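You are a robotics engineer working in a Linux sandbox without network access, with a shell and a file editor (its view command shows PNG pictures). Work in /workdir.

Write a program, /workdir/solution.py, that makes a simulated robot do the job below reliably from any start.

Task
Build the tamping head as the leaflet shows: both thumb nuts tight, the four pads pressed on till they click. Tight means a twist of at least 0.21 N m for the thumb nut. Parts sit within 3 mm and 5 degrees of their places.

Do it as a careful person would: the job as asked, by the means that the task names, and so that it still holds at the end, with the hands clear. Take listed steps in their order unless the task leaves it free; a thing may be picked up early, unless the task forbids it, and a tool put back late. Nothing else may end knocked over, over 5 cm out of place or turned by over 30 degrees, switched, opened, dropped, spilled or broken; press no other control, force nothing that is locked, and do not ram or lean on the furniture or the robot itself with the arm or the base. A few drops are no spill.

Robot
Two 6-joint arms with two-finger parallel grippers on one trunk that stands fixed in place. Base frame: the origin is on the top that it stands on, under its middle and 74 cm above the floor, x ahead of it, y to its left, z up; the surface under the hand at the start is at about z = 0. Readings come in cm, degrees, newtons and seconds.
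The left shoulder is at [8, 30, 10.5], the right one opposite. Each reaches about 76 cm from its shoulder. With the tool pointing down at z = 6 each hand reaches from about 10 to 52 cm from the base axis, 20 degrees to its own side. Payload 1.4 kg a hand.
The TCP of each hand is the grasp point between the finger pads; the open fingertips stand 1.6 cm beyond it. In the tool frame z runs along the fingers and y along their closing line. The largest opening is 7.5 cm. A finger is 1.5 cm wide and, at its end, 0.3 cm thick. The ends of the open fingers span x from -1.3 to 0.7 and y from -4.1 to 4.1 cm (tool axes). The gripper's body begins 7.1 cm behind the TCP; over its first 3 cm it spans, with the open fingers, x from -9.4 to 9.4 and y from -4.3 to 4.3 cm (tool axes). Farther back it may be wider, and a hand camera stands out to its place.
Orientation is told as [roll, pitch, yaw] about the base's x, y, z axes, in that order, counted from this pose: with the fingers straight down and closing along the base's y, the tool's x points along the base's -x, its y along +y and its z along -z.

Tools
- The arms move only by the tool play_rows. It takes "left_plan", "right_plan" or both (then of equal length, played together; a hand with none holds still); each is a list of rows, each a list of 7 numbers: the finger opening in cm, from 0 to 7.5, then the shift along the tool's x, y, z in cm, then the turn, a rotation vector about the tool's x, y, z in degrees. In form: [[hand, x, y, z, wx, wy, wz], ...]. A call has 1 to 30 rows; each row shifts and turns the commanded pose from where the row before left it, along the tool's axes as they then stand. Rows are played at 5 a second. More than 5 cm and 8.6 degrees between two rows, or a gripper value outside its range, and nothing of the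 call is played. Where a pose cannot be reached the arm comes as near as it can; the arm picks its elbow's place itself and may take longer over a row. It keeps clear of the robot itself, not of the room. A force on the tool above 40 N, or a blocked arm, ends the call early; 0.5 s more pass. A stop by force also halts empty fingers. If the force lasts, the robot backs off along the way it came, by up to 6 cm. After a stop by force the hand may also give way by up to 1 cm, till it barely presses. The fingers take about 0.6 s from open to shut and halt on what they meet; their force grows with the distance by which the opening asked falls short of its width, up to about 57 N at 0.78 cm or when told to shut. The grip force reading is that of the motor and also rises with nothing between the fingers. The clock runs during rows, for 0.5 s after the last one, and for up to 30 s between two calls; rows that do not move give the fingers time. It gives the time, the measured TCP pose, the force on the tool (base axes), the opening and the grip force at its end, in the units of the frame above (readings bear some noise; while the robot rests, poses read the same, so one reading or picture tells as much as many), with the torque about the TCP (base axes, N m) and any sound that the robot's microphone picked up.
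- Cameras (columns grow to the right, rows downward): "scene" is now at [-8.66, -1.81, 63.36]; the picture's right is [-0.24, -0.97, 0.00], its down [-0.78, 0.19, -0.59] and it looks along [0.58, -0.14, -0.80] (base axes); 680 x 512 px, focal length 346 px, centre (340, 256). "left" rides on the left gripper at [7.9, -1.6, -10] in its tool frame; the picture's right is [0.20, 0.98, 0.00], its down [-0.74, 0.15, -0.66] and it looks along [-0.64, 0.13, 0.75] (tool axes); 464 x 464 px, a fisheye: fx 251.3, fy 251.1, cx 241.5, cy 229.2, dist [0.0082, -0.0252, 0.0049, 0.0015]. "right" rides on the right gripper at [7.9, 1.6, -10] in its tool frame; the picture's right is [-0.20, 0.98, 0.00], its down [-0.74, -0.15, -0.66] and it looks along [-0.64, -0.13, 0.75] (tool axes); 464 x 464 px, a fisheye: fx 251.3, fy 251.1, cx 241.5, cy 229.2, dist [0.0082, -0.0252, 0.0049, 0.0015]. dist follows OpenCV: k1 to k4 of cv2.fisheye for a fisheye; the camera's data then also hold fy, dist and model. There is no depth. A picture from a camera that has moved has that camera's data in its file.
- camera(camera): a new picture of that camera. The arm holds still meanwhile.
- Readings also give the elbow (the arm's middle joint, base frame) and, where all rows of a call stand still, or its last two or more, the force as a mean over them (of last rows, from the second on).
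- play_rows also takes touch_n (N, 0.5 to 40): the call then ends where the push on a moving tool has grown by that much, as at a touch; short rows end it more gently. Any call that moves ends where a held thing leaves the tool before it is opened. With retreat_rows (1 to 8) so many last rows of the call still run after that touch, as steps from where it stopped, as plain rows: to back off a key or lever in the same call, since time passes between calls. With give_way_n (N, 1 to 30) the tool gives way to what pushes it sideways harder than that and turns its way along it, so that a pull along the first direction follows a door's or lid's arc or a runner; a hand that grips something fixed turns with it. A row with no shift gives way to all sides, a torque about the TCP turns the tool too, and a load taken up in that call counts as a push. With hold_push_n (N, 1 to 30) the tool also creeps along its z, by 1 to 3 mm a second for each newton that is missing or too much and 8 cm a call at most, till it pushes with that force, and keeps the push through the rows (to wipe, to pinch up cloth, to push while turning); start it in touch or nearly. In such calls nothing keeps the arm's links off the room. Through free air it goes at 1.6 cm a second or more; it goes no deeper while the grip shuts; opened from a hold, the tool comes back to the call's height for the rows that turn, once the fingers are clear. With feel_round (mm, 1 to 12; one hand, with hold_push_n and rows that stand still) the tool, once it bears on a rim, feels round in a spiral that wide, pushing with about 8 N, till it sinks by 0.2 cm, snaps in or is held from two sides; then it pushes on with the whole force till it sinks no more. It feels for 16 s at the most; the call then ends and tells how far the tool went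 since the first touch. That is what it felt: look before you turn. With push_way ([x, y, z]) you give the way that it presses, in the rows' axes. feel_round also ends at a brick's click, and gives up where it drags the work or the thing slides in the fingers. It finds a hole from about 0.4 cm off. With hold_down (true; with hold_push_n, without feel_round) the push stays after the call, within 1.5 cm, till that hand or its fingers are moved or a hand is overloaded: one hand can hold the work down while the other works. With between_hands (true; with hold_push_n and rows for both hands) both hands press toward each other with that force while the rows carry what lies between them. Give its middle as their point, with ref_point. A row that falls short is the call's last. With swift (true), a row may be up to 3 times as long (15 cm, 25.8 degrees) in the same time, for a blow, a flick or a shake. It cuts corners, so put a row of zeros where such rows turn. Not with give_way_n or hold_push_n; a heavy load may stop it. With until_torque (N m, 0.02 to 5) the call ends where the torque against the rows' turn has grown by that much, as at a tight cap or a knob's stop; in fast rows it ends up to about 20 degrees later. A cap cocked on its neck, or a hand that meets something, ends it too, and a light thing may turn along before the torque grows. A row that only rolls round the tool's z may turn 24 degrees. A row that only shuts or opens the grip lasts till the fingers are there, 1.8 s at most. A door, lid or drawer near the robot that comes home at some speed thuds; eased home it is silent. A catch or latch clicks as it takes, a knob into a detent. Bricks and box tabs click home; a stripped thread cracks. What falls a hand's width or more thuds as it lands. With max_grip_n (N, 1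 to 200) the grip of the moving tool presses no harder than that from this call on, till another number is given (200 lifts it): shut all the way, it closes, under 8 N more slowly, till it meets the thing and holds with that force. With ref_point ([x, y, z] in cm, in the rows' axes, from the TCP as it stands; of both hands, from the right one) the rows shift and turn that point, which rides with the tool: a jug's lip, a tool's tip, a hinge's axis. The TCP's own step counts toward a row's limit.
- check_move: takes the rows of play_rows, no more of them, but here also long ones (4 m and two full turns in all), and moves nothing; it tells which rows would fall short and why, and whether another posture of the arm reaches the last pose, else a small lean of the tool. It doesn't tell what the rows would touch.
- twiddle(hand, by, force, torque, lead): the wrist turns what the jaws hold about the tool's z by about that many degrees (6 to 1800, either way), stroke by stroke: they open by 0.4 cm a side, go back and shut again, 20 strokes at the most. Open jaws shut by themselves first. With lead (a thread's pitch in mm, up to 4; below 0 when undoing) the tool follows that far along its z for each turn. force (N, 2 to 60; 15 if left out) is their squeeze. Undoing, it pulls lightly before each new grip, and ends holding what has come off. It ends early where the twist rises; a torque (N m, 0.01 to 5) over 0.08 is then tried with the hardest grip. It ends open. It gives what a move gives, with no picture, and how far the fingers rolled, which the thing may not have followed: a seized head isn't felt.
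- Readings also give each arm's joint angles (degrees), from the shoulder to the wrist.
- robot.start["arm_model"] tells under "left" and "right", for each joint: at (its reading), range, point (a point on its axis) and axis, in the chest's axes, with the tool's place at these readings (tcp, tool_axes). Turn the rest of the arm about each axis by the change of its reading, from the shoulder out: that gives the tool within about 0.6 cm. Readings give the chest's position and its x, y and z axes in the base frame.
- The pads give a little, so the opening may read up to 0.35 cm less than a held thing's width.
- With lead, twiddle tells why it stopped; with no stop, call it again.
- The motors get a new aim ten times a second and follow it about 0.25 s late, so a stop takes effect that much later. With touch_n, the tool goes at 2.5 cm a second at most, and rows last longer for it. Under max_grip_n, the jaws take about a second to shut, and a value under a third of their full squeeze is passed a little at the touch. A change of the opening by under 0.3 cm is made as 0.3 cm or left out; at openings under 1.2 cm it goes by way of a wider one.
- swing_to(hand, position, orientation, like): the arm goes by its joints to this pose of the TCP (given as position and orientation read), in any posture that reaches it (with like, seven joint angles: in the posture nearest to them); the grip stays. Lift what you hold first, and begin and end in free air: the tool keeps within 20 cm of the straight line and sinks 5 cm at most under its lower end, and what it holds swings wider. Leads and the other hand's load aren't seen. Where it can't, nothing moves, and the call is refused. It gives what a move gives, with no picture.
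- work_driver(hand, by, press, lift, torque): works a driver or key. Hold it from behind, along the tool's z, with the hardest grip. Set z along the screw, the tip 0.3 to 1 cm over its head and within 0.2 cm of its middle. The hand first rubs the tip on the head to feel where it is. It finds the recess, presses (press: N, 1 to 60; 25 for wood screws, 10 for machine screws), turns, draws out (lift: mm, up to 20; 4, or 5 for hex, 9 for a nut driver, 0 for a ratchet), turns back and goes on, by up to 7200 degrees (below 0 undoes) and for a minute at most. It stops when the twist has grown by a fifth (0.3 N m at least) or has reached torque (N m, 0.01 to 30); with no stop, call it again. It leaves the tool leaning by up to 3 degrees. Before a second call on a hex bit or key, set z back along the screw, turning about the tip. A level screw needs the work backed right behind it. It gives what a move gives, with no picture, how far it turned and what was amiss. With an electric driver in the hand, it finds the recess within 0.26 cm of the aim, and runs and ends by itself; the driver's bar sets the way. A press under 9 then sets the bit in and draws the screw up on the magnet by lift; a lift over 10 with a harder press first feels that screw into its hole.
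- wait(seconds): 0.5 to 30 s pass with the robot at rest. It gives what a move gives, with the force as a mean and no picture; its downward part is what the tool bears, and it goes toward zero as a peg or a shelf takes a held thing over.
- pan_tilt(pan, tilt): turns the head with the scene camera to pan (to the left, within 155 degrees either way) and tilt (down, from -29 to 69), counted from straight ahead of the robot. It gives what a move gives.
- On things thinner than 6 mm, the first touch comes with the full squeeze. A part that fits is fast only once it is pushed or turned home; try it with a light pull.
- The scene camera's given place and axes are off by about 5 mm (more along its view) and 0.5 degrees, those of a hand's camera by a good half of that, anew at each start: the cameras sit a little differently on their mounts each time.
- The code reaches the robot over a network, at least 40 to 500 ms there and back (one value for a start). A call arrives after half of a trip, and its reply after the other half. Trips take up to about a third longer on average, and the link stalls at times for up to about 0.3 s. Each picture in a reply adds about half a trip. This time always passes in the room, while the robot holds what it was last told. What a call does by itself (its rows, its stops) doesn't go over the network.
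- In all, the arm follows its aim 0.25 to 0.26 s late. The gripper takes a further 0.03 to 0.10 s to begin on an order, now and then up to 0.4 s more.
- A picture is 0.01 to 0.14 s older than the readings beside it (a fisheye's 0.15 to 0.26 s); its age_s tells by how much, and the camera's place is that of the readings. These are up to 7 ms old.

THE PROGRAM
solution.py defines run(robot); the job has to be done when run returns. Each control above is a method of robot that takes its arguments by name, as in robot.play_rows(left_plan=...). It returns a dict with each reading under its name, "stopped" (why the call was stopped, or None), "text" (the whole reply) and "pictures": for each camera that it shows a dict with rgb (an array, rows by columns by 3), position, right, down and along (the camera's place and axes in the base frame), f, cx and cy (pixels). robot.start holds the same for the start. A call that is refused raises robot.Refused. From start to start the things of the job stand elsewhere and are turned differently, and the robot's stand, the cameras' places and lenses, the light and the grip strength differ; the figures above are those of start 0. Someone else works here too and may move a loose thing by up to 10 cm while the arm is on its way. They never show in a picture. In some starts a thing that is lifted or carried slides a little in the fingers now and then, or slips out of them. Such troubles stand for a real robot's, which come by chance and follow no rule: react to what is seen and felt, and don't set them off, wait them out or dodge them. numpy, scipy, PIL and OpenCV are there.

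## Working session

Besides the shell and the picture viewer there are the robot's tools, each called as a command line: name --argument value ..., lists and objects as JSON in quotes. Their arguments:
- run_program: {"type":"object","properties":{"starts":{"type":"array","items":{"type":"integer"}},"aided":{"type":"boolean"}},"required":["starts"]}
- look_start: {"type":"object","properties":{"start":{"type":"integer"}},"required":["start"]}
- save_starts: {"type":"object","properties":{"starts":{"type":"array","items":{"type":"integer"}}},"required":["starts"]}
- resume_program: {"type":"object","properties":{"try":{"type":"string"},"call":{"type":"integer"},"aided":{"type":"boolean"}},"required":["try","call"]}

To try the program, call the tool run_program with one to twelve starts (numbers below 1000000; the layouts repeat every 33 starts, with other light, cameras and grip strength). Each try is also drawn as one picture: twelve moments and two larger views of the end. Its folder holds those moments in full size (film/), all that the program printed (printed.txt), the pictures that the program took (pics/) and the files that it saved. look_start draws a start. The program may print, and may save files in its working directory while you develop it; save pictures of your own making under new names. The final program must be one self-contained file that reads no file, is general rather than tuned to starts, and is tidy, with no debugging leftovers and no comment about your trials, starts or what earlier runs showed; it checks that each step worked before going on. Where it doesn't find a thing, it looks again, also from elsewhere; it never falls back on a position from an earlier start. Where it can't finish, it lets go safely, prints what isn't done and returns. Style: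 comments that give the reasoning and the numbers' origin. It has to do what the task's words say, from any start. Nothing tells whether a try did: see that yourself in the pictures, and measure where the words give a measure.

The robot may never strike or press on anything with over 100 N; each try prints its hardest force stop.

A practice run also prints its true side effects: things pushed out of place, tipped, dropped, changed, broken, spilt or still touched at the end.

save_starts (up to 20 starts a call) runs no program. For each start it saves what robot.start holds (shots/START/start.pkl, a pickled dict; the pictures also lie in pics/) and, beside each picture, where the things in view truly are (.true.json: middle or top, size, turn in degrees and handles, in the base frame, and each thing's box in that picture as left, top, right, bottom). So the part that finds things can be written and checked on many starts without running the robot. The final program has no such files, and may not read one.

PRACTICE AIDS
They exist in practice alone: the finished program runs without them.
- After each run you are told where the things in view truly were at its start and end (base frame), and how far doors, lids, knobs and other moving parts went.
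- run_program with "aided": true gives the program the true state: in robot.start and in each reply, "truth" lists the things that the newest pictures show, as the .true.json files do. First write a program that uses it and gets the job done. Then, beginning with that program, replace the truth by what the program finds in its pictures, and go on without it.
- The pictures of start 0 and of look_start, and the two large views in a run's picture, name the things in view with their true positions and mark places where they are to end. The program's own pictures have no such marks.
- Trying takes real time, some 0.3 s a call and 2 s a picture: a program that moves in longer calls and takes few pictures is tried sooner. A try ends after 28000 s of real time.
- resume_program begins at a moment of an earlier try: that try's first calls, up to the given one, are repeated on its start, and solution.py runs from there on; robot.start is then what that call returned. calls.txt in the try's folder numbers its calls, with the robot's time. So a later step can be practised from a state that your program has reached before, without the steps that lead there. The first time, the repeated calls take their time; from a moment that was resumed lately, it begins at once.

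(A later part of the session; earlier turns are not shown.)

```bash
cd /workdir && cat src/9_job.py
```

```text
# ---------------------------------------------------------------------------- the job

# The seats on the manifold, in the leaflet's order.
SEATS = {kind: [shift(x, 0, z) for x in xs] for kind, xs, z in [
    (BARREL, PORTS, DECK), (ROD, PORTS, SPIGOT_TOP), (PLATE, [0], BARREL_TOP), (NUT, STUDS, PLATE_TOP),
    (PAD, PORTS, ROD_TOP - SOCKET)]}
THREAD = 0.125  # cm for each turn (M8)
NUT_START = 0.75  # how high over the plate a nut comes to rest on its stud, unturned
NUT_PINCH = 1.2
NUT_OPENING = 4.5
STROKE_STEP = 8  # degrees
# The twist as read, in N m: 0.21 are asked for, the wrist's friction adds 0.08, and readings scatter by 0.05.
TIGHT = 0.4


class Job(Handling):

    def vacant(self, kind):
        taken = [thing.place[0] for thing in self.fitted if thing.kind is kind]
        return [seat for seat in SEATS[kind] if seat[0, 3] not in taken]

    def fit(self, kind, left):
        """Fits a part of this kind, so that so many of its seats are left."""
        for _ in range(6):
            if len(self.vacant(kind)) <= left:
                mark(self, '%s%d' % (kind.name[-3:], left))  #DBG
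                return
            if self.mislaid or not self.parts(kind):
                self.search(kind)
            self.calibrate_arms()
            arm, part, lean, target = self.plan(kind, self.vacant(kind))
            self.pick(arm, part, lean)
            if isinstance(target, Thing):
                self.attempt = arm, lean, target.place
                self.set_down(arm, target)
            else:
                self.attempt = arm, lean, carry(arm.manifold, target[:3, 3])
                self.join(arm, target)
        raise Trouble(f'a {kind.name} does not get within reach of its place')

    def join(self, arm, seat):
        kind, misses, arm.clicked = arm.held.kind, [], False
        for _ in range(4):
            goal = self.enter(arm, self.bring(arm, seat), misses)
            if goal is None:
                continue
            if kind is NUT or (self.press if kind is PAD else self.sink)(arm, goal):
                break
            self.rise(arm, ENTRY[kind] + HOVER - self.height(arm, goal))
        else:
            raise Trouble(f'a {kind.name} does not go home')
        part = Thing(kind, shift(z=NUT_START * (kind is NUT)) @ seat)
        self.let_go(arm)
        self.fitted.append(part)
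        self.confirm(arm, part)

    def confirm(self, arm, part):
        """Checks that a fitted part is on its seat, from here or else from farther off."""
        if self.inspect(arm, part):
            return
        around = carry(arm.manifold, part.place + part.kind.top * Z) + 7 * circle(4)
        for joints in lookouts(arm, around, self.obstacles(arm), 3, (14, 24)):
            self.travel(arm, joints)
            if self.inspect(arm, part):
                return
        self.fitted.remove(part)
        self.mislaid = True
        raise Trouble(f'a {part.kind.name} has not stayed in its place')

    def inspect(self, arm, part):
        """Whether a fitted part is seen in its place; against the bright manifold it may seem 0.5 cm off."""
        view = arm.look()
        seen = self.sight_work(arm, view)
        frame = (arm.manifold if seen is None else seen) @ part.frame
        view.blockers = arm.in_the_way() + self.work_solids(arm, part)
        fit = view.find(frame, part.kind.outline, deviations(0.2, 0.2, 0.3, 2, 2, 1))
        print('  inspect', seen is not None, to_step(inv(frame) @ fit.frame), '%.2f %d' % (fit.share, fit.count))  #DBG
        return fit.good(0.45, 12) and length(fit.frame[:3, 3] - frame[:3, 3]) < 0.75

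    def press(self, arm, goal):
        """Presses the held pad down ever harder. Tells whether it clicked."""
        for force in (6, 12, 18, 24, 28, 32):
            if arm.clicked:
                break
            command = arm.bearing(carry(arm.tool, arm.held.place), -force * Z)
            arm.steady(list(np.linspace(arm.command, command, 4)[1:]), free=False)
            print('  press', force, to_step(inv(goal) @ arm.tool @ arm.held.frame), arm.reply[arm.side + '_contact_force'])  #DBG
        return arm.clicked

    # ---- the nuts

    def stroke(self, nut):
        """An arm and its tool poses, in the nut's frame, for the longest clockwise stroke. The wrist's
        last axis passes beside the fingers, so the whole arm has to circle the stud."""
        leans = np.arange(-10, 41, 10)
        heights = NUT_PINCH + np.maximum(leans, 0) / 80  # a leaning finger's front corner dips towards the plate
        pinches = pose(turns(Y, -leans) @ DOWN, np.outer(heights, Z)) @ shift(0, 0, -PINCH[2])
        tools = pose(turns(Z, -np.arange(0, 720, STROKE_STEP))) @ pinches[:, None]
        best = (0,)
        for arm in self.ready_arms():
            frame = arm.manifold @ shift(nut.place[0], 0, PLATE_TOP)
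            costs = effort(arm, frame @ tools, NUT_START + 1.6, NUT_OPENING, self.fixtures(arm, nut))
            costs += self.wariness(arm, carry(arm.manifold, nut.place))[np.searchsorted(LEANS, leans), None]
            joints = arm.linkage.solve(frame @ tools)
            for lean, cost, row, postures in zip(leans, costs, tools, joints):
                smooth = np.isfinite(cost[:-1] + cost[1:]) & (np.nan_to_num(abs(np.diff(postures, axis=0))).max(1) < 20)
                for first in range(360 // STROKE_STEP):
                    count = np.argmin(np.r_[smooth[first:first + 27], False])
                    if count > 2:
                        merit = count / (1 + abs(lean) / 80 + cost[first:first + count + 1].mean() / 20)
                        best = max(best, (merit, arm, lean, row[first:first + count + 1]), key=lambda entry: entry[0])
        if not best[0]:
            raise Trouble('no arm can turn a thumb nut')
        print('stroke', best[1].side, best[2], STROKE_STEP * (len(best[3]) - 1), '%.1f' % best[0])  #DBG
        _, arm, lean, tools = best
        self.attempt = arm, np.searchsorted(LEANS, lean), carry(arm.manifold, nut.place)
        return arm, tools

    def reach_nut(self, nut, way):
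        """Brings open fingers over a nut. Returns the arm and the tool poses of its stroke."""
        arm, tools = self.stroke(nut)
        tools = tools[::way]
        hover = arm.linkage.solve(shift(z=1.6) @ arm.manifold @ nut.frame @ tools[0])
        self.make_room(arm, hover)
        arm.opening = NUT_OPENING
        self.travel(arm, hover)
        arm.anchor()
        if not self.inspect(arm, nut):
            raise Trouble('a thumb nut is not to be seen on its stud')
        arm.settle(arm.manifold @ nut.frame @ tools[0], PINCH, 0.8, 0.2)
        return arm, tools

    def grip_nut(self, arm, nut, tools, force):
        """Centres the fingers on a nut and shuts them. Returns the postures of the stroke."""
        tools = arm.manifold @ nut.frame @ tools
        pinch = carry(tools[0], PINCH)
        if length((carry(arm.tool, PINCH) - pinch)[:2]) > 0.25:
            arm.settle(tools[0], PINCH, 0, 0.15)
        for _ in range(2):
            if abs(carry(arm.tool, PINCH)[2] - pinch[2]) > 0.22:
                arm.lower(PINCH, pinch[2])
        e = to_step(inv(tools[0]) @ arm.tool)[:3]  #DBG
        arm.set_opening(0, max_grip_n=force)
        print('  grip', force, e, arm.gap, self.robot.n)  #DBG
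        if not NUT.fills(arm.gap):
            raise Trouble('the fingers did not close on a thumb nut')
        return arm.linkage.solve(tools)

    def release_nut(self, arm, nut, tools, path):
        """Opens the fingers and takes them back to the start of the stroke. Returns how far they had got."""
        if not NUT.fills(arm.gap):
            raise Trouble('the fingers slipped off a thumb nut')
        steps = np.argmin(length(path - arm.joints))
        print('    turned', steps * STROKE_STEP, to_step(inv(arm.linkage.place(path[steps])) @ arm.tool)[:3], arm.reply[arm.side + '_wrist_torque'][2], arm.reply['stopped'])  #DBG
        arm.relax()
        arm.set_opening(NUT_OPENING)
        arm.follow(arm.linkage.solve(arm.manifold @ nut.frame @ tools[steps::-1]))
        return steps * STROKE_STEP

    def holds_twist(self, arm, nut, tools):
        """Turns the gripped nut on in small steps, each by what the wrist's twist still lacks.
        Tells whether the nut stands a tight twist twice running."""
        angle, twist, stiff = 0, 0, 0
        for _ in range(14):
            angle += np.clip((TIGHT + 0.06 - twist) / STIFFNESS[5], 0, 2.2)
            if angle > STROKE_STEP * (len(tools) - 1):
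                break
            arm.play(arm.lead([arm.linkage.solve(arm.manifold @ nut.frame @ pose((0, 0, -angle)) @ tools[0])]) * 3)
            twist = arm.reply[arm.side + '_wrist_torque'][2]
            print('    twist %.1f' % angle, twist, '%.1f' % to_step(inv(arm.manifold @ nut.frame) @ arm.tool @ inv(tools[0]))[5])  #DBG
            stiff = stiff + 1 if twist > TIGHT else 0
            if stiff == 2:
                return True
        return False

    def screw(self, nut, gap=None):
        """Turns a nut till it is tight, or, counting the turns, till there is a gap between it and the
        plate. Returns the angle that it went."""
        goal = -np.inf if gap is None else PLATE_TOP + gap
        way = 1 if goal < nut.place[2] else -1
        arm, tools = self.reach_nut(nut, way)
        total, stops, tight = 0, 0, False
        while total < 9 * 360 and stops < 6:
            steps = int(min((nut.place[2] - goal) * way / THREAD * 360 / STROKE_STEP, len(tools) - 1))
            if tight or steps < 2:
                self.rise(arm, 2.0)
                self.inspect(arm, nut), self.inspect(arm, next(thing for thing in self.fitted if thing.kind is PLATE))  #DBG
                return total
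            # On the way down the grip would slip before the thread could strip.
            path = self.grip_nut(arm, nut, tools[:steps + 1], 35 if way > 0 else 50)
            free = arm.play(arm.lead(path[1:]), **({'until_torque': 0.25} if way > 0 else {}))
            angle = self.release_nut(arm, nut, tools, path)
            stops += not free or angle == 0
            if way > 0 and not free:
                path = self.grip_nut(arm, nut, tools, 45)
                tight = self.holds_twist(arm, nut, tools)
                angle += self.release_nut(arm, nut, tools, path)
            total += angle
            nut.frame[2, 3] = PLATE_TOP if tight else max(nut.place[2] - way * THREAD * angle / 360, PLATE_TOP)
        raise Trouble('a thumb nut does not get tight')

    def fasten(self):
        """The studs stand outside the barrels, so a nut that is run home alone levers the plate's other
        end up, 7.6 times as far. So the second nut finds its stop against the first, which is still
        loose, and is eased off; then they are tightened in turn, till one no longer gives."""
        first, second = (thing for thing in self.fitted if thing.kind is NUT)
        for nut, gap in (first, 0.25), (second, None), (second, 0.08), (first, None):
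            self.persist(self.screw, nut, gap)
        for nut in second, first, second, first:
            if self.persist(self.screw, nut) < 45:
                mark(self, 'tight')  #DBG
                return
        raise Trouble('the thumb nuts keep coming loose')

    # ---- the whole

    def recover(self):
        """Gets the hands clear and empty after a step has failed."""
        if self.attempt:
            self.setbacks.append(self.attempt)
        self.attempt = None
        for arm in self.arms:
            if arm.held and not arm.held.kind.fills(arm.gap):
                arm.held, self.mislaid = None, True
            if not arm.held and arm.opening == 0:
                arm.relax()
                arm.set_opening(min(arm.gap + 1.5, WIDE_OPEN))
            for _ in range(4):
                centres, radii = arm.balls(arm.joints, arm.gap, arm.held)
                if clearance((centres, radii), self.loose_solids() + self.work_solids(arm)) < 1.2:
                    self.rise(arm, 1.5)
            if arm.held:
                spots = self.spots(arm.held.kind, 25)
                costs = [effort(arm, spot.frame @ spins(spot.kind) @ inv(arm.held.frame), LIFT, narrow(spot.kind),
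                                self.fixtures(arm), guided=False).min() for spot in spots]
                self.set_down(arm, spots[np.argmin(costs)])

    def persist(self, step, *arguments):
        """Does a step; when it fails, puts things right and takes it up again."""
        for number in itertools.count():
            try:
                if number:
                    self.recover()
                result, self.attempt = step(*arguments), None
                return result
            except Trouble as trouble:
                print('TROUBLE', trouble, self.robot.n, traceback.format_exc().split('\n')[-5].strip()[-40:])  #DBG
                mark(self, 'trouble%d' % self.robot.n)  #DBG
                if number == 7:
                    raise
                print(f'Trying again, as {trouble}.')

    def calibrate_arms(self):
        if not self.ready_arms():
            for arm in self.arms:
                self.calibrate(arm)
        if not self.ready_arms():
            self.find_manifold()
            raise Trouble("the hands' cameras do not make out the manifold")

    def get_ready(self):
        for arm in self.arms:
            arm.anchor()
        self.survey()
        for arm in self.arms:
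            if not arm.calibrated:
                self.calibrate(arm)
        mark(self, 'ready')  #DBG

    def fit_all(self, kind):
        for left in reversed(range(len(SEATS[kind]))):
            self.persist(self.fit, kind, left)

    def withdraw(self):
        """Puts down what is still in a hand and gets both hands clear."""
        self.recover()
        for arm in self.arms:
            self.park(arm)


def run(robot):
    job = Job(robot)
    steps = [('looking the bench over', job.persist, job.get_ready),
             ('fitting the barrels', job.fit_all, BARREL),
             ('fitting the piston rods', job.fit_all, ROD),
             ('fitting the guide plate', job.fit_all, PLATE),
             ('starting the thumb nuts', job.fit_all, NUT),
             ('tightening the thumb nuts', job.fasten),
             ('pressing the pads on', job.fit_all, PAD)]
    for number, (_, step, *arguments) in enumerate(steps):
        try:
            step(*arguments)
        except Trouble as trouble:
            print(f"Giving up, as {trouble}. Not done: {', '.join(name for name, *_ in steps[number:])}.")
            break
    else:
        print('The tamping head is built.')
    try:
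        job.persist(job.withdraw)
    except Trouble as trouble:
        print(f'The hands could not be withdrawn, as {trouble}.')
    mark(job, 'end')  #DBG
```

```bash
cd /workdir && cat src/8b_handling.py
```

```text
# ---------------------------------------------------------------------------- handling a part

SOCKET = 1.0  # how deep a pad sits on its rod
# How high over its seat a part first meets what it goes onto.
ENTRY = {BARREL: SPIGOT_TOP - DECK, ROD: BARREL_TOP - SPIGOT_TOP, PLATE: ROD_TOP - BARREL_TOP,
         NUT: STUD_TOP - PLATE_TOP, PAD: SOCKET}
HOVER = 1.6  # cm over the entry at which a part arrives; a long move ends within 1 cm
LIFT = 3.5  # cm over a grasp at which the open fingertips are clear of the part
GRIP = 50  # N
RELAY = 5.0  # the effort that setting a part down and taking it anew counts for
LEAN_COST = np.where((LEANS < -30) | (LEANS > 40), np.inf, ((LEANS - 10) / 20) ** 2)  # the camera sees a seat best at 10


def wide(kind):
    return min(kind.width + 2.6, WIDE_OPEN)


def narrow(kind):
    return kind.width + 1.5


def likeliest(misses):
    """Where to try next, given the offsets that did not go in. The pictures are good to some 0.15 cm,
    and the tightest fit, that of the plate, takes 0.13 cm."""
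    steps = np.arange(-0.6, 0.61, 0.03)
    offsets = box(steps, steps, [0])
    chance = np.exp(-0.5 * (length(offsets) / 0.16) ** 2)
    for miss in misses:
        chance *= 1 - 0.9 * np.exp(-(length(offsets - miss) / 0.15) ** 4)
    return offsets[cv2.GaussianBlur(chance.reshape(len(steps), -1), (0, 0), 2.5).argmax()]


class Handling(Bench):
    """Takes parts, carries them and puts them down."""

    def __init__(self, robot):
        super().__init__(robot)
        self.setbacks = []  # arm, lean and place of each try that failed
        self.attempt = None  # the same for the try that is under way

    # ---- choosing

    def wariness(self, arm, place):
        """By lean, what failed tries at a place add to the effort."""
        return sum((1.0 + 4 * (np.arange(len(LEANS)) == lean) for who, lean, where in self.setbacks
                    if who is arm and length(where - place) < 2.5), np.zeros(len(LEANS)))

    def picking(self, arm, part):
        """By lean and yaw, the effort of taking a part off the mat or putting it there."""
        costs = effort(arm, part.frame @ grips(part.kind), LIFT, narrow(part.kind), self.fixtures(arm, part), guided=False)
        return costs + self.wariness(arm, part.place)[:, None]

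    def placing(self, arm, kind, seat):
        """By lean, the effort of putting a part on a seat. It may lie a few degrees off in the hand."""
        frame = arm.manifold @ seat
        costs = effort(arm, frame @ grips(kind), ENTRY[kind] + HOVER, narrow(kind), self.fixtures(arm))
        return costs.min(1) + LEAN_COST + self.wariness(arm, frame[:3, 3])

    def spots(self, kind, count):
        """Free places for a part. What lies between the robot, the manifold and the parts is surely bench."""
        arm = self.arms[0]
        corners = np.vstack([solid.corners for solid in ROBOT[-2:] + MAST[:1] + self.work_solids(arm)] + self.stood)
        bench = Solid(np.vstack([corners * (1, 1, 0) + z * Z for z in (-9, 9)]))
        places = box(range(8, 50, 2), range(-40, 41, 2), [0])
        frames = pose(turns(Z, np.arange(0, max(kind.symmetry, 1), 15)), places[:, None]).reshape(-1, 4, 4)
        balls = carry(frames, kind.balls[:, :3]), kind.balls[:, 3]
        gaps = clearance(balls, self.fixtures(arm) + [foot(arm)], -9)
        frames = frames[(gaps > min(3.5, 0.8 * gaps.max())) & (bench.distance(balls[0]).max(1) < 3)]
        return [Thing(kind, frame) for frame in np.random.default_rng(0).permutation(frames)[:count]]

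    def cheapest(self, parts, targets):
        """The easiest move of one of the parts: its effort, the arm, the part, the lean and the target.
        Each target comes with an arm and that arm's efforts there, by lean."""
        picks = {arm: np.array([self.picking(arm, part).min(1) for part in parts]) for arm in self.ready_arms()}
        moves = [(np.inf,)]
        for arm, there, target in targets if parts else []:
            costs = picks[arm] + there + 0.3 * (abs(arm.joints - STOWED)[1:].max() < 6)
            part, lean = np.unravel_index(np.argmin(costs), costs.shape)
            moves.append((costs[part, lean], arm, parts[part], lean, target))
        return min(moves, key=lambda move: move[0])

    def onward(self, kind, seats):
        """The easiest move to a seat, or else to a spot on the mat from which the part can go on with
        the other arm or another lean."""
        targets = [(arm, self.placing(arm, kind, seat), seat) for arm in self.ready_arms() for seat in seats]
        move, relays = self.cheapest(self.parts(kind), targets), []
        if move[0] <= RELAY + 1:
            return move
        for spot in self.spots(kind, 100):
            there = {arm: self.picking(arm, spot).min(1) for arm in self.ready_arms()}
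            rest = min((there[arm] + costs).min() for arm, costs, _ in targets)
            relays += [(arm, costs + rest + RELAY, spot) for arm, costs in there.items()]
        return self.cheapest(self.parts(kind), targets + relays)

    def clearing(self, kind):
        """The easiest move that takes another part out of the way to one of this kind."""
        moves = [(np.inf,)]
        for arm, part in itertools.product(self.ready_arms(), self.parts(kind)):
            tools = (part.frame @ grips(kind)).reshape(-1, 4, 4)
            costs = effort(arm, tools, LIFT, narrow(kind), self.fixtures(arm, *self.loose), guided=False)
            others = [thing for thing in self.loose if thing is not part]
            if others and costs.min() < np.inf == self.picking(arm, part).min():
                balls = arm.balls(arm.linkage.solve(tools[np.argmin(costs)]), narrow(kind))
                nearest = min(others, key=lambda thing: clearance(balls, thing.solids(), -9))
                spots = [spot for spot in self.spots(nearest.kind, 60) if length(spot.place - part.place) > 22]
                moves.append(self.cheapest([nearest], [(mover, self.picking(mover, spot).min(1), spot)
                                                       for mover in self.ready_arms() for spot in spots]))
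        return min(moves, key=lambda move: move[0])

    def plan(self, kind, seats):
        """The next move: an arm, a loose part, a lean, and a seat or a spot on the mat."""
        cost, *move = self.onward(kind, seats)
        if cost == np.inf:  # from the head, a far part may seem 2 cm off
            for part in self.parts(kind):
                self.visit(min(self.ready_arms(), key=lambda arm: length(arm.stated.points[0] - part.place)), part.place)
            cost, *move = self.onward(kind, seats)
        if cost == np.inf:
            cost, *move = self.clearing(kind)
        if cost == np.inf:
            self.mislaid = True
            raise Trouble(f'no arm can get a {kind.name} to its place')
        print('plan', move[1].kind.name, '%.1f' % cost, move[0].side, move[1].place[:2], LEANS[move[2]], move[3].place if isinstance(move[3], Thing) else move[3][0, 3])  #DBG
        return move

    def easiest(self, arm, costs, tools):
        """Of tool poses with their efforts, the number of the best one that is not far to turn to."""
        if costs.min() == np.inf:
            raise Trouble(f'the {arm.side} hand cannot get there')
        return np.argmin(costs + np.nan_to_num(abs(arm.linkage.solve(tools)[:, 5] - arm.joints[5])) / 400)

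    # ---- taking

    def track(self, arm, part, tool):
        """Looks at a part from above a tool pose, to see that it is still about there."""
        place = part.place
        self.travel(arm, overlook(arm, tool, self.obstacles(arm)))
        if part in self.look_around(arm, place):
            self.loose.remove(part)
            self.mislaid = True
            raise Trouble(f'a {part.kind.name} is not where it was')
        if length(part.place - place) > 4:
            raise Trouble(f'a {part.kind.name} has been moved')

    def opening_for(self, arm, kind, joints, *without):
        """The fingers open wide for a part, unless its neighbours are close."""
        gap = room(arm, joints, arm.balls(joints, wide(kind)), self.fixtures(arm, *without), -9, wide(kind))
        return wide(kind) if gap.min() > 0.7 else narrow(kind)

    def pick(self, arm, part, lean):
        kind = part.kind
        self.attempt = arm, lean, part.place

        def best_grip():
            choice = grips(kind)[lean]
            return choice[self.easiest(arm, self.picking(arm, part)[lean], part.frame @ choice)]

        tool = part.frame @ best_grip()
        self.make_room(arm, arm.linkage.solve(tool))
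        arm.opening = wide(kind)
        self.track(arm, part, tool)
        grip = best_grip()
        arm.anchor()
        postures = np.array([arm.linkage.solve(part.frame @ grip), arm.linkage.above(part.frame @ grip, LIFT)])
        arm.opening = self.opening_for(arm, kind, postures, part)
        self.travel(arm, postures[1])
        span = 10.0 if kind.symmetry else 0.0
        for doubt, within in (part.doubt, 0.3), (0.15, 0.1):
            if not self.refine(arm, arm.look(), part, doubt):
                self.rise(arm, 2.5)
                self.track(arm, part, tool)
                raise Trouble(f'a {kind.name} is not between the fingers')
            arm.settle(part.frame @ grip, PINCH, 1.0, within, span)
        height = carry(part.frame @ grip, PINCH)[2]
        for _ in range(3):
            arm.lower(PINCH, height)
            if abs(carry(arm.tool, PINCH)[2] - height) < 0.17:
                break
        arm.set_opening(0, max_grip_n=GRIP)
        if not kind.fills(arm.gap):
            raise Trouble(f'the fingers did not close on a {kind.name}')
        self.loose.remove(part)
        self.stood.append(part.place)
        # The fingers square the part up, save along their faces.
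        step = to_step(inv(arm.tool) @ part.frame @ grip)
        arm.held = Thing(kind, to_pose(step * (1, 0, 1, 0, 1, 0)) @ inv(grip))
        print('  picked', step, arm.gap, self.robot.n)  #DBG
        self.sight_held(arm, arm.look())
        self.rise(arm, LIFT)
        self.check_hold(arm)

    def check_hold(self, arm):
        if not arm.held.kind.fills(arm.gap):
            raise Trouble(f'a {arm.held.kind.name} has slipped out of the hand')

    def sight_held(self, arm, view):
        """Finds how the part lies in the hand. It can only slide and turn along the fingers' faces."""
        self.check_hold(arm)
        held = arm.held
        view.blockers = arm.in_the_way() + self.work_solids(arm) + self.loose_solids()
        closing = np.outer(*[held.frame[1, :3]] * 2)
        lever = np.eye(6)
        lever[:3, 3:] = np.radians(np.cross(np.eye(3), carry(inv(held.frame), PINCH)))
        for slide, turn in (0.2, 2.0), (0.6, 8.0):
            spread = np.zeros((6, 6))
            spread[:3, :3] = 0.04 ** 2 * closing + slide ** 2 * (np.eye(3) - closing)
            spread[3:, 3:] = turn ** 2 * closing + 0.4 ** 2 * (np.eye(3) - closing)
            fit = arm.sight(view, arm.tool @ held.frame, held.kind.outline, lever @ spread @ lever.T, in_hand=True)
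            print('  held', to_step(inv(arm.tool @ held.frame) @ fit.frame), '%.2f %d' % (fit.share, fit.count))  #DBG
            if fit.good():
                held.frame = inv(arm.tool) @ fit.frame
                return True
        return False

    def rise(self, arm, height):
        """Lifts the hand straight up, or by the shoulder where that is out of reach."""
        try:
            arm.glide(shift(z=height) @ arm.tool)
        except Trouble:
            arm.lower(PINCH, carry(arm.tool, PINCH)[2] + height)

    # ---- putting

    def aim(self, arm):
        """Looks at the part in the hand and at the manifold. Returns the manifold's pose."""
        view = arm.look()
        self.sight_held(arm, view)
        old = arm.manifold  #DBG
        seen = self.sight_work(arm, view)
        print('  work', None if seen is None else to_step(inv(old) @ seen), '%.2f %d' % (view.rec['fits'][-1]['share'], view.rec['fits'][-1]['count']))  #DBG
        return seen

    def bring(self, arm, seat):
        """Carries the held part over a seat. Returns the seat, turned as suits the arm."""
        kind, lift = arm.held.kind, ENTRY[arm.held.kind] + HOVER
        seats = seat @ spins(kind)
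        tools = arm.manifold @ seats @ inv(arm.held.frame)
        best = self.easiest(arm, effort(arm, tools, lift, narrow(kind), self.fixtures(arm), lenient=True), tools)
        # The plate would hide the rods, so it first stops beside them, on the side away from the camera.
        for aside in (5, 2.5, 0) if kind is PLATE else (0,):
            joints = arm.linkage.solve(shift(z=lift) @ tools[best] @ shift(y=-aside * np.sign(arm.mount[1, 3])))
            if arm.linkage.leeway(joints - arm.errors[:6]) > 1.5:
                break
        self.make_room(arm, joints)
        self.travel(arm, joints)
        return seats[best]

    def height(self, arm, goal):
        return (arm.tool @ arm.held.frame)[2, 3] - goal[2, 3]

    def enter(self, arm, seat, misses):
        """Tries to get the held part started on its seat. Returns its goal as found, or None. Barrels and rods
        stand loose and tip at a push from the side, so it only dips straight down, and lifts to try again."""
        held, entry = arm.held, ENTRY[arm.held.kind]
        span = 7.0 if held.kind.symmetry else 0.0
        seen = self.aim(arm)
        if seen is None:
            self.find_manifold()
            raise Trouble('the manifold is not where it was')
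        arm.settle(shift(z=entry) @ seen @ seat @ inv(held.frame), held.place, 0.8, 0.3, span)
        again = None if held.kind is PLATE else self.aim(arm)  # the plate now hides the manifold
        goal = (seen if again is None else again) @ seat
        for _ in range(6):
            offset = likeliest(misses)
            arm.settle(shift(*offset + entry * Z) @ goal @ inv(held.frame), held.place, 0.8, 0.07, span)
            for depth in 0.9, 1.3, 1.8:  # on, if it was friction that stopped the shoulder, or a chamfer
                arm.lower(held.place, goal[2, 3] + entry - depth, free=False)
                sunk = entry - self.height(arm, goal)
                if sunk > 0.5 or (sunk < 0.22 and arm.pressing() > 0.5):
                    break
            self.check_hold(arm)
            landed = (carry(arm.tool, held.place) - goal[:3, 3]) * (1, 1, 0)
            print('  dip', offset[:2], landed[:2], 'z %.2f press %.2f' % (self.height(arm, goal) - entry, arm.pressing()), to_step(inv(goal) @ arm.tool @ held.frame)[3:], self.robot.n)  #DBG
            misses.append(offset)
            if sunk > 0.45:
                # The plate may have dragged the rods aside, or they may have led it.
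                return shift(*((landed + offset) / 2 if held.kind is PLATE else landed)) @ goal
            arm.lower(held.place, goal[2, 3] + entry + 0.9)
        return None

    def sink(self, arm, goal):
        """Lowers the held part onto its goal in short steps, so that a jam meets little force.
        Tells whether it got there."""
        stalls = 0
        while (before := self.height(arm, goal)) > 0.15 and stalls < 2:
            arm.glide(shift(z=max(before - 1.2, -0.35)) @ goal @ inv(arm.held.frame), 0.4, free=False)
            stalls = stalls + 1 if self.height(arm, goal) > before - 0.2 else 0
            print('  sink', to_step(inv(goal) @ arm.tool @ arm.held.frame))  #DBG
        return self.height(arm, goal) < 0.45

    def let_go(self, arm):
        kind = arm.held.kind
        arm.relax()
        arm.set_opening(self.opening_for(arm, kind, arm.joints[None]))
        arm.held = None
        self.rise(arm, LIFT)

    def set_down(self, arm, spot):
        """Stands the held part on a free spot of the mat."""
        kind = spot.kind
        frames = spot.frame @ spins(kind)
        tools = frames @ inv(arm.held.frame)
        best = self.easiest(arm, effort(arm, tools, LIFT, narrow(kind), self.fixtures(arm), False, True), tools)
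        self.make_room(arm, arm.linkage.solve(tools[best]))
        self.travel(arm, overlook(arm, tools[best], self.obstacles(arm)))
        self.look_around(arm, spot.place)
        if clearance((carry(spot.frame, kind.balls[:, :3]), kind.balls[:, 3]), self.loose_solids(), -9) < 1.5:
            raise Trouble('a spot on the mat is no longer free')
        self.travel(arm, arm.linkage.above(tools[best], LIFT))
        self.sight_held(arm, arm.look())
        arm.glide(shift(z=1.3) @ frames[best] @ inv(arm.held.frame), 0.5)
        while (before := self.height(arm, frames[best])) > -1.2:  # down till the mat bears it
            arm.glide(shift(z=before - 0.8) @ frames[best] @ inv(arm.held.frame), 0.4, free=False)
            print('  down', to_step(inv(frames[best]) @ arm.tool @ arm.held.frame), arm.pressing())  #DBG
            if self.height(arm, frames[best]) > before - 0.25:
                break
        part = Thing(kind, upright(arm.tool @ arm.held.frame, 0), 0.5)
        self.let_go(arm)
        self.loose.append(part)
```

```bash
cd /workdir && cat src/8_bench.py
```

```text
# ---------------------------------------------------------------------------- the bench

PARTS = {BARREL: 4, ROD: 4, PLATE: 1, NUT: 2, PAD: 4}
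FURNITURE = {LEAFLET: 1, CARTON: 3, HOLDER: 1}
# How far the arms are swung outward (at first they are only drawn up), and the head's pans and tilts.
SURVEY = [(None, [(0, 50), (-45, 60), (45, 60)]), (-20, [(-80, 60), (80, 60)]), (40, [(-30, 45), (30, 45)])]
NOOKS = [(42, 45, 0), (15, 48, 0), (-2, 12, 0), (50, 14, 0), (24, 14, 0)]  # where a hand looks, on its own side
SURE = 0.8  # a thing in plain sight scores about 1, and look-alikes stay under this


def standing(thing, doubt):
    """The covariance of a thing that stands flat on the mat."""
    return deviations(doubt, doubt, 0.06, 0.1, 0.1, 2.5 * doubt if thing.kind.symmetry else 0.01)


def upright(frame, z=None):
    return pose((0, 0, heading(frame[:3, 0])), (*frame[:2, 3], frame[2, 3] if z is None else z))


def stock(sightings, wanted, least, known):
    """The likeliest things among sightings from several views, each at the mean of its places."""
    things = []
    for score, thing in sorted(sightings, key=lambda sighting: -sighting[0]):
        if score < least or sum(other.kind is thing.kind for other in things) >= wanted.get(thing.kind, 0):
            continue
        twins = [other.place for other_score, other in sightings
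                 if other.kind is thing.kind and other_score > 0.9 * score and length(other.place - thing.place) < 3]
        thing = Thing(thing.kind, pose(thing.frame[:3, :3], np.mean(twins, 0)))
        if not any(clash(thing, other) for other in things + known):
            things.append(thing)
    return things


class Bench:
    """What stands where, and how the arms get about between it."""

    def __init__(self, robot):
        self.robot = robot
        self.arms = [SeeingArm(robot, side) for side in ('left', 'right')]
        self.furniture = []
        self.loose = []  # parts on the mat
        self.fitted = []  # parts on the manifold, in its frame
        self.stood = []  # places where parts have been taken from the mat
        self.mislaid = False  # whether a part has gone from where it was known to be

    def other(self, arm):
        return self.arms[arm is self.arms[0]]

    def ready_arms(self):
        return [arm for arm in self.arms if arm.calibrated]

    def parts(self, kind):
        return [thing for thing in self.loose if thing.kind is kind]

    def work(self):
        return [Thing(MANIFOLD, np.eye(4))] + self.fitted

    def work_solids(self, arm, *without):
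        work = [] if arm.manifold is None else self.work()
        return [solid for thing in work if thing not in without for solid in thing.solids(arm.manifold)]

    def loose_solids(self, *without):
        return [solid for thing in self.loose if thing not in without for solid in thing.solids()]

    def fixtures(self, arm, *without):
        """All that is in an arm's way, but for the moving links of the other one."""
        return (self.loose_solids(*without) + self.work_solids(arm, *without) + ROBOT + [foot(self.other(arm))]
                + [solid for thing in self.furniture for solid in thing.solids()])

    def obstacles(self, arm):
        other = self.other(arm)
        return self.fixtures(arm) + arm_solids(other, other.joints)

    # ---- getting about

    def travel(self, arm, goal):
        if not arm.follow(route(arm, goal, self.obstacles(arm))):
            raise Trouble(f'the {arm.side} arm was stopped on its way')

    def park(self, arm, outward=15, solids=()):
        """Stows an arm, swung about so far outward as the room allows."""
        shoulder = arm.linkage.points[0]
        postures = np.tile(STOWED, (25, 1))
        postures[:, 0] = arm.joints[0]
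        if outward is not None:
            postures[:, 0] = arm.linkage.swivel_to(shoulder + turns(Z, np.sign(shoulder[1]) * outward) @ X)
        aside = np.arange(-12, 13) * 7.5
        postures[:, 0] += aside
        gaps = clearance(arm.balls(postures, WIDE_OPEN, arm.held), self.obstacles(arm) + list(solids))
        goal = postures[np.argmax(gaps - abs(aside) / 100)]
        if abs(goal - arm.joints).max() > 6:
            self.travel(arm, goal)

    def make_room(self, arm, joints):
        """Parks the other arm where it leaves room for a posture of this one."""
        self.park(self.other(arm), solids=arm_solids(arm, joints))

    # ---- looking from the head

    def lacking(self):
        """How many parts of each kind are neither fitted nor in a hand."""
        placed = self.fitted + [arm.held for arm in self.arms if arm.held]
        return {kind: count - sum(thing.kind is kind for thing in placed) for kind, count in PARTS.items()}

    def unfound(self):
        return [kind for kind, count in self.lacking().items() if count > len(self.parts(kind))]

    def head_view(self, pan, tilt):
        self.robot.pan_tilt(pan=pan, tilt=tilt)
        view = View(self.robot.camera(camera='scene')['pictures']['scene'])
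        view.blockers = MAST
        return view

    def survey(self):
        """Finds the loose parts, and the first time all else. Where one is missed, the arms may have hidden it."""
        first, sightings, self.mislaid = self.arms[0].manifold is None, [], False
        kinds = [kind for kind, count in self.lacking().items() if count] + ([MANIFOLD, *FURNITURE] if first else [])
        for outward, looks in SURVEY:
            for arm in self.arms:
                self.park(arm, outward)
            for pan, tilt in looks:
                view = self.head_view(pan, tilt)
                view.blockers = MAST + ([] if first else self.work_solids(self.arms[0]))
                sightings += spot(view, kinds, (35, 0), 65)
            if first:  # the leaflet faces the robot from beyond the parts
                sightings = [(score, thing) for score, thing in sightings
                             if thing.kind is not LEAFLET or inv(thing.frame)[1, 3] < -25]
                self.furniture = stock(sightings, FURNITURE, 0.6, [])
                for manifold in stock(sightings, {MANIFOLD: 1}, SURE, []):
                    for arm in self.arms:
                        arm.manifold = manifold.frame
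            if self.arms[0].manifold is not None:
                known = self.furniture + [Thing(MANIFOLD, self.arms[0].manifold)]
                self.loose = stock(sightings, self.lacking(), SURE if looks is not SURVEY[-1][1] else 0.4, known)
                print('survey', outward, [k.name for k in self.unfound()], [(t.kind.name, *t.place[:2].round().tolist()) for t in self.furniture])  #DBG
                if not self.unfound() and any(thing.kind is LEAFLET for thing in self.furniture):
                    return
        if self.arms[0].manifold is None:
            raise Trouble('the manifold is nowhere to be seen')

    def find_manifold(self):
        """Someone may have moved it by up to 10 cm. Both arms then have to look at it anew."""
        for arm in self.arms:
            self.park(arm)
        was = self.arms[0].manifold
        view = self.head_view(float(heading(was[:3, 3] + 15 * X)), 52)
        fits = [view.find(was, joint_outline(self.work()), deviations(distance, distance, 0.4, 0.5, 0.5, 2 * distance))
                for distance in (1.5, 4.5)]
        best = max(fits, key=lambda fit: fit.share)
        print('find manifold', to_step(inv(was) @ best.frame), best.share)  #DBG
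        for arm in self.arms:
            arm.calibrated = False
            if best.good(0.4):
                arm.manifold = upright(best.frame, 0)

    # ---- looking from a hand

    def calibrate(self, arm):
        """Shows the manifold to the hand's camera from unlike postures, to learn the arm's errors."""
        arm.loosen(1.0, 1.8)
        arm.opening = WIDE_OPEN
        ends = carry(arm.manifold, box((-15.5, 15.5), [0], [DECK]))
        self.park(self.other(arm))
        fingers, seen = False, 0
        for joints in lookouts(arm, ends, self.obstacles(arm), 7, (15, 28)):
            self.travel(arm, joints)
            view = arm.look()
            fingers = fingers or arm.sight_fingers(view)
            seen += self.sight_work(arm, view) is not None
        arm.calibrated = fingers and seen >= 4
        print('calibrated', arm.side, fingers, seen, arm.errors[:6], to_step(arm.manifold))  #DBG

    def sight_work(self, arm, view):
        view.blockers = arm.in_the_way() + self.loose_solids() + (arm.held.solids(arm.tool) if arm.held else [])
        return arm.sight_manifold(view, joint_outline(self.work()))

    def refine(self, arm, view, thing, doubt):
        """Finds just where a part stands on the mat. Tells whether it is there, or None if out of sight."""
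        view.blockers = (arm.in_the_way() + self.loose_solids(thing) + self.work_solids(arm) + MAST
                         + (arm.held.solids(arm.tool) if arm.held else []))
        if len(view.visible(thing.frame, thing.kind.outline)) < 22:
            return None
        fit = arm.sight(view, thing.frame, thing.kind.outline, standing(thing, doubt))
        if fit.good():
            thing.frame, thing.doubt = upright(fit.frame), 0.4
        return fit.good()

    def look_around(self, arm, place):
        """Brings the parts around a place up to date, as someone may have moved one. Returns those
        that should be in sight and are not."""
        view = arm.look()
        for thing in self.furniture:
            if thing.kind.outline and thing.solids()[0].distance(place) < 10:
                self.refine(arm, view, thing, thing.doubt)
        around = sorted((thing for thing in self.loose if length((thing.place - place)[:2]) < 15),
                        key=lambda thing: length(thing.place - place))
        gone = [thing for thing in around if self.refine(arm, view, thing, thing.doubt) is False]
        kinds = {thing.kind for thing in gone} | set(self.unfound())
        view.blockers = arm.in_the_way() + self.work_solids(arm) + MAST
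        for score, seen in spot(view, kinds, place, 32) if kinds else []:
            known = [thing for thing in self.loose if thing not in gone] + self.furniture + [Thing(MANIFOLD, arm.manifold)]
            if score < 0.5 or any(clash(seen, thing) for thing in known) or not self.refine(arm, view, seen, 0.5):
                continue
            was = [thing for thing in gone if thing.kind is seen.kind]
            if was:
                thing = min(was, key=lambda thing: length(thing.place - seen.place))
                print('moved', thing.kind.name, thing.place, seen.place)  #DBG
                thing.frame = seen.frame
                gone.remove(thing)
            elif seen.kind in self.unfound():
                self.loose.append(seen)
        return gone

    def visit(self, arm, place):
        """Looks around a place from on high. Parts that are missed there are struck off."""
        for joints in lookouts(arm, place + 9 * circle(4), self.obstacles(arm), 1, (20, 30)):
            self.travel(arm, joints)
            for thing in self.look_around(arm, place):
                self.loose.remove(thing)
                self.mislaid = True
        self.park(arm)

    def search(self, kind):
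        """Looks for a part from the head, and failing that from the hands."""
        self.survey()
        for nook, arm in itertools.product(NOOKS, self.arms):
            if self.parts(kind):
                return
            self.visit(arm, np.array(nook) * (1, np.sign(arm.stated.points[0][1]), 1))
        if not self.parts(kind):
            raise Trouble(f'no {kind.name} is to be seen')
```

```bash
cd /workdir && for s in 14 5 3 1 17 9 13 22; do echo "== $s"; grep -E "TROUBLE|MARK (ready|rel0|rod0|ate0|nut0|tight|pad|end)|Giving" runs/038_start$s/log.txt | cut -c1-130; done
```

```text
== 14
MARK ready call 47
MARK rel0 call 155
MARK rod0 call 313
MARK ate0 call 339
TROUBLE a thumb nut is not between the fingers 371 ~~~~~~~~~^^^^^^^^^^^^^^^^^
TROUBLE a thumb nut is not between the fingers 381 ~~~~~~~~~^^^^^^^^^^^^^^^^^
TROUBLE a thumb nut is not between the fingers 394 ~~~~~~~~~^^^^^^^^^^^^^^^^^
MARK nut0 call 425
MARK tight call 874
MARK pad3 call 900
MARK pad2 call 929
TROUBLE a pad does not go home 994 ~~~~~~~~~^^^^^^^^^^^^^
TROUBLE a pad does not go home 1132 ~~~~~~~~~^^^^^^^^^^^^^
TROUBLE a pad does not go home 1259 ~~~~~~~~~^^^^^^^^^^^^^
TROUBLE the right hand cannot get there 1332 elf.fixtures(arm), lenient=True), tools)
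TROUBLE a pad does not go home 1430 ~~~~~~~~~^^^^^^^^^^^^^
MARK pad1 call 1474
MARK pad0 call 1498
MARK end call 1499
== 5
MARK ready call 48
MARK rel0 call 154
MARK rod0 call 290
MARK ate0 call 314
MARK nut0 call 362
TROUBLE a thumb nut does not get tight 641 ~~~~^^^^^^^^^^^^
TROUBLE the fingers slipped off a thumb nut 722  self.release_nut(arm, nut, tools, path)
MARK tight call 965
TROUBLE a place is out of reach 980 ^^^^^^^^^^^^^^^^^^^^^^^^^^^^^^^^^^^^^^^^
TROUBLE a pad does not go home 1056 ~~~~~~~~~^^^^^^^^^^^^^
MARK pad3 call 1095
MARK pad2 call 1122
MARK pad1 call 1151
TROUBLE a pad does not go home 1231 ~~~~~~~~~^^^^^^^^^^^^^
MARK pad0 call 1271
MARK end call 1273
== 3
MARK ready call 46
MARK rel0 call 154
MARK rod0 call 260
MARK ate0 call 306
MARK nut0 call 355
TROUBLE a thumb nut does not get tight 640 ~~~~^^^^^^^^^^^^
TROUBLE a thumb nut does not get tight 905 ~~~~^^^^^^^^^^^^
TROUBLE a thumb nut does not get tight 1056 ~~~~^^^^^^^^^^^^
MARK tight call 1115
TROUBLE a pad does not go home 1221 ~~~~~~~~~^^^^^^^^^^^^^
MARK pad3 call 1258
MARK pad2 call 1286
MARK pad1 call 1314
TROUBLE the left hand cannot get there 1317 ^^^^^^^^^^^^^^^^^^^^^^^^^^^^^^^^^^^^^^^^
TROUBLE a pad has been moved 1327 ~~~~~~~~~~^^^^^^^^^^^^^^^^^
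TROUBLE a place is out of reach 1346 ^^^^^^^^^^^^^^^^^^^^^^^^^^^^^^^^^^^^^^^^
MARK pad0 call 1382
MARK end call 1384
== 1
MARK ready call 46
TROUBLE the right hand cannot get there 102 ^^^^^^^^^^^^^^^^^^^^^^^^^^^^^^^^^^^^^^^^
MARK rel0 call 196
MARK rod0 call 329
MARK ate0 call 354
MARK nut0 call 404
TROUBLE a thumb nut does not get tight 687 ~~~~^^^^^^^^^^^^
TROUBLE a thumb nut does not get tight 960 ~~~~^^^^^^^^^^^^
TROUBLE a thumb nut does not get tight 1111 ~~~~^^^^^^^^^^^^
TROUBLE a thumb nut does not get tight 1262 ~~~~^^^^^^^^^^^^
TROUBLE a thumb nut does not get tight 1413 ~~~~^^^^^^^^^^^^
MARK tight call 1461
MARK pad3 call 1487
== 17
MARK ready call 64
MARK rel0 call 172
MARK rod0 call 302
MARK ate0 call 323
MARK nut0 call 376
TROUBLE a thumb nut does not get tight 663 ~~~~^^^^^^^^^^^^
TROUBLE the fingers slipped off a thumb nut 722  self.release_nut(arm, nut, tools, path)
TROUBLE the fingers slipped off a thumb nut 734  self.release_nut(arm, nut, tools, path)
TROUBLE the fingers slipped off a thumb nut 745  self.release_nut(arm, nut, tools, path)
TROUBLE the fingers slipped off a thumb nut 762  self.release_nut(arm, nut, tools, path)
TROUBLE the fingers slipped off a thumb nut 774  self.release_nut(arm, nut, tools, path)
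TROUBLE the fingers slipped off a thumb nut 785  self.release_nut(arm, nut, tools, path)
TROUBLE a thumb nut does not get tight 971 ~~~~^^^^^^^^^^^^
MARK tight call 1089
MARK pad3 call 1115
MARK pad2 call 1142
TROUBLE a pad has been moved 1150 ~~~~~~~~~~^^^^^^^^^^^^^^^^^
TROUBLE a pad does not go home 1291 ~~~~~~~~~^^^^^^^^^^^^^
TROUBLE the left hand cannot get there 1339 elf.fixtures(arm), lenient=True), tools)
MARK pad1 call 1381
TROUBLE a pad is not between the fingers 1393 ~~~~~~~~~^^^^^^^^^^^^^^^^^
TROUBLE a pad is not between the fingers 1428 ~~~~~~~~~^^^^^^^^^^^^^^^^^
== 9
MARK ready call 46
TROUBLE the left hand cannot get there 122 ^^^^^^^^^^^^^^^^^^^^^^^^^^^^^^^^^^^^^^^^
MARK rel0 call 151
TROUBLE a piston rod has slipped out of the hand 246 ~~~~~~~~~~~~~~~^^^^^
TROUBLE a piston rod has slipped out of the hand 300 ~~~~~~~~~~~~~~~^^^^^
MARK rod0 call 361
TROUBLE the left arm was stopped on its way 376 ~~~~~~~~~~~^^^^^^^^^^^^^
TROUBLE no arm can get a guide plate to its place 389 ~~~~~~~~~^^^^^^^^^^^^^^^^^^^^^^^^^
TROUBLE no arm can get a guide plate to its place 398 ~~~~~~~~~^^^^^^^^^^^^^^^^^^^^^^^^^
TROUBLE no arm can get a guide plate to its place 407 ~~~~~~~~~^^^^^^^^^^^^^^^^^^^^^^^^^
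TROUBLE no arm can get a guide plate to its place 416 ~~~~~~~~~^^^^^^^^^^^^^^^^^^^^^^^^^
TROUBLE no arm can get a guide plate to its place 426 ~~~~~~~~~^^^^^^^^^^^^^^^^^^^^^^^^^
TROUBLE no arm can get a guide plate to its place 435 ~~~~~~~~~^^^^^^^^^^^^^^^^^^^^^^^^^
TROUBLE no arm can get a guide plate to its place 444 ~~~~~~~~~^^^^^^^^^^^^^^^^^^^^^^^^^
Giving up, as no arm can get a guide plate to its place. Not done: fitting the guide plate, starting the thumb nuts, tightening th
MARK end call 444
== 13
MARK ready call 45
MARK rel0 call 150
TROUBLE a piston rod has slipped out of the hand 194 ~~~~~~~~~~~~~~~^^^^^
TROUBLE a place is out of reach 276 ^^^^^^^^^^^^^^^^^^^^^^^^^^^^^^^^^^^^^^^^
TROUBLE a place is out of reach 285 ^^^^^^^^^^^^^^^^^^^^^^^^^^^^^^^^^^^^^^^^
MARK rod0 call 339
MARK ate0 call 384
TROUBLE a thumb nut has slipped out of the hand 397 ~~~~~~~~~~~~~~~^^^^^
TROUBLE a place is out of reach 426 ^^^^^^^^^^^^^^^^^^^^^^^^^^^^^^^^^^^^^^^^
TROUBLE a thumb nut is not between the fingers 450 ~~~~~~~~~^^^^^^^^^^^^^^^^^
TROUBLE a thumb nut is not between the fingers 486 ~~~~~~~~~^^^^^^^^^^^^^^^^^
TROUBLE a thumb nut is not between the fingers 494 ~~~~~~~~~^^^^^^^^^^^^^^^^^
TROUBLE a thumb nut is not between the fingers 504 ~~~~~~~~~^^^^^^^^^^^^^^^^^
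MARK nut0 call 528
TROUBLE the fingers did not close on a thumb nut 667 ools[:steps + 1], 35 if way > 0 else 50)
TROUBLE a thumb nut is not to be seen on its stud 674 ~~~~~~~~~~~~~~^^^^^^^^^^
TROUBLE the fingers did not close on a thumb nut 706 ools[:steps + 1], 35 if way > 0 else 50)
TROUBLE a thumb nut is not to be seen on its stud 713 ~~~~~~~~~~~~~~^^^^^^^^^^
TROUBLE a thumb nut is not to be seen on its stud 717 ~~~~~~~~~~~~~~^^^^^^^^^^
TROUBLE the fingers slipped off a thumb nut 727  self.release_nut(arm, nut, tools, path)
TROUBLE a thumb nut is not to be seen on its stud 735 ~~~~~~~~~~~~~~^^^^^^^^^^
TROUBLE a thumb nut is not to be seen on its stud 739 ~~~~~~~~~~~~~~^^^^^^^^^^
Giving up, as a thumb nut is not to be seen on its stud. Not done: tightening the thumb nuts, pressing the pads on.
MARK end call 742
== 22
MARK ready call 61
MARK rel0 call 194
MARK rod0 call 305
MARK ate0 call 331
TROUBLE a thumb nut has been moved 340 ~~~~~~~~~~^^^^^^^^^^^^^^^^^
MARK nut0 call 418
TROUBLE a thumb nut does not get tight 710 ~~~~^^^^^^^^^^^^
TROUBLE the fingers slipped off a thumb nut 816  self.release_nut(arm, nut, tools, path)
TROUBLE the fingers slipped off a thumb nut 828  self.release_nut(arm, nut, tools, path)
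TROUBLE a thumb nut does not get tight 1037 ~~~~^^^^^^^^^^^^
MARK tight call 1064
MARK pad3 call 1089
MARK pad2 call 1130
MARK pad1 call 1161
TROUBLE a pad is not between the fingers 1172 ~~~~~~~~~^^^^^^^^^^^^^^^^^
TROUBLE a pad is not between the fingers 1182 ~~~~~~~~~^^^^^^^^^^^^^^^^^
TROUBLE a pad is not between the fingers 1192 ~~~~~~~~~^^^^^^^^^^^^^^^^^
TROUBLE a pad is not between the fingers 1202 ~~~~~~~~~^^^^^^^^^^^^^^^^^
TROUBLE a pad is not between the fingers 1212 ~~~~~~~~~^^^^^^^^^^^^^^^^^
TROUBLE a pad is not between the fingers 1222 ~~~~~~~~~^^^^^^^^^^^^^^^^^
TROUBLE a pad is not between the fingers 1230 ~~~~~~~~~^^^^^^^^^^^^^^^^^
TROUBLE a pad is not between the fingers 1240 ~~~~~~~~~^^^^^^^^^^^^^^^^^
Giving up, as a pad is not between the fingers. Not done: pressing the pads on.
MARK end call 1242
```

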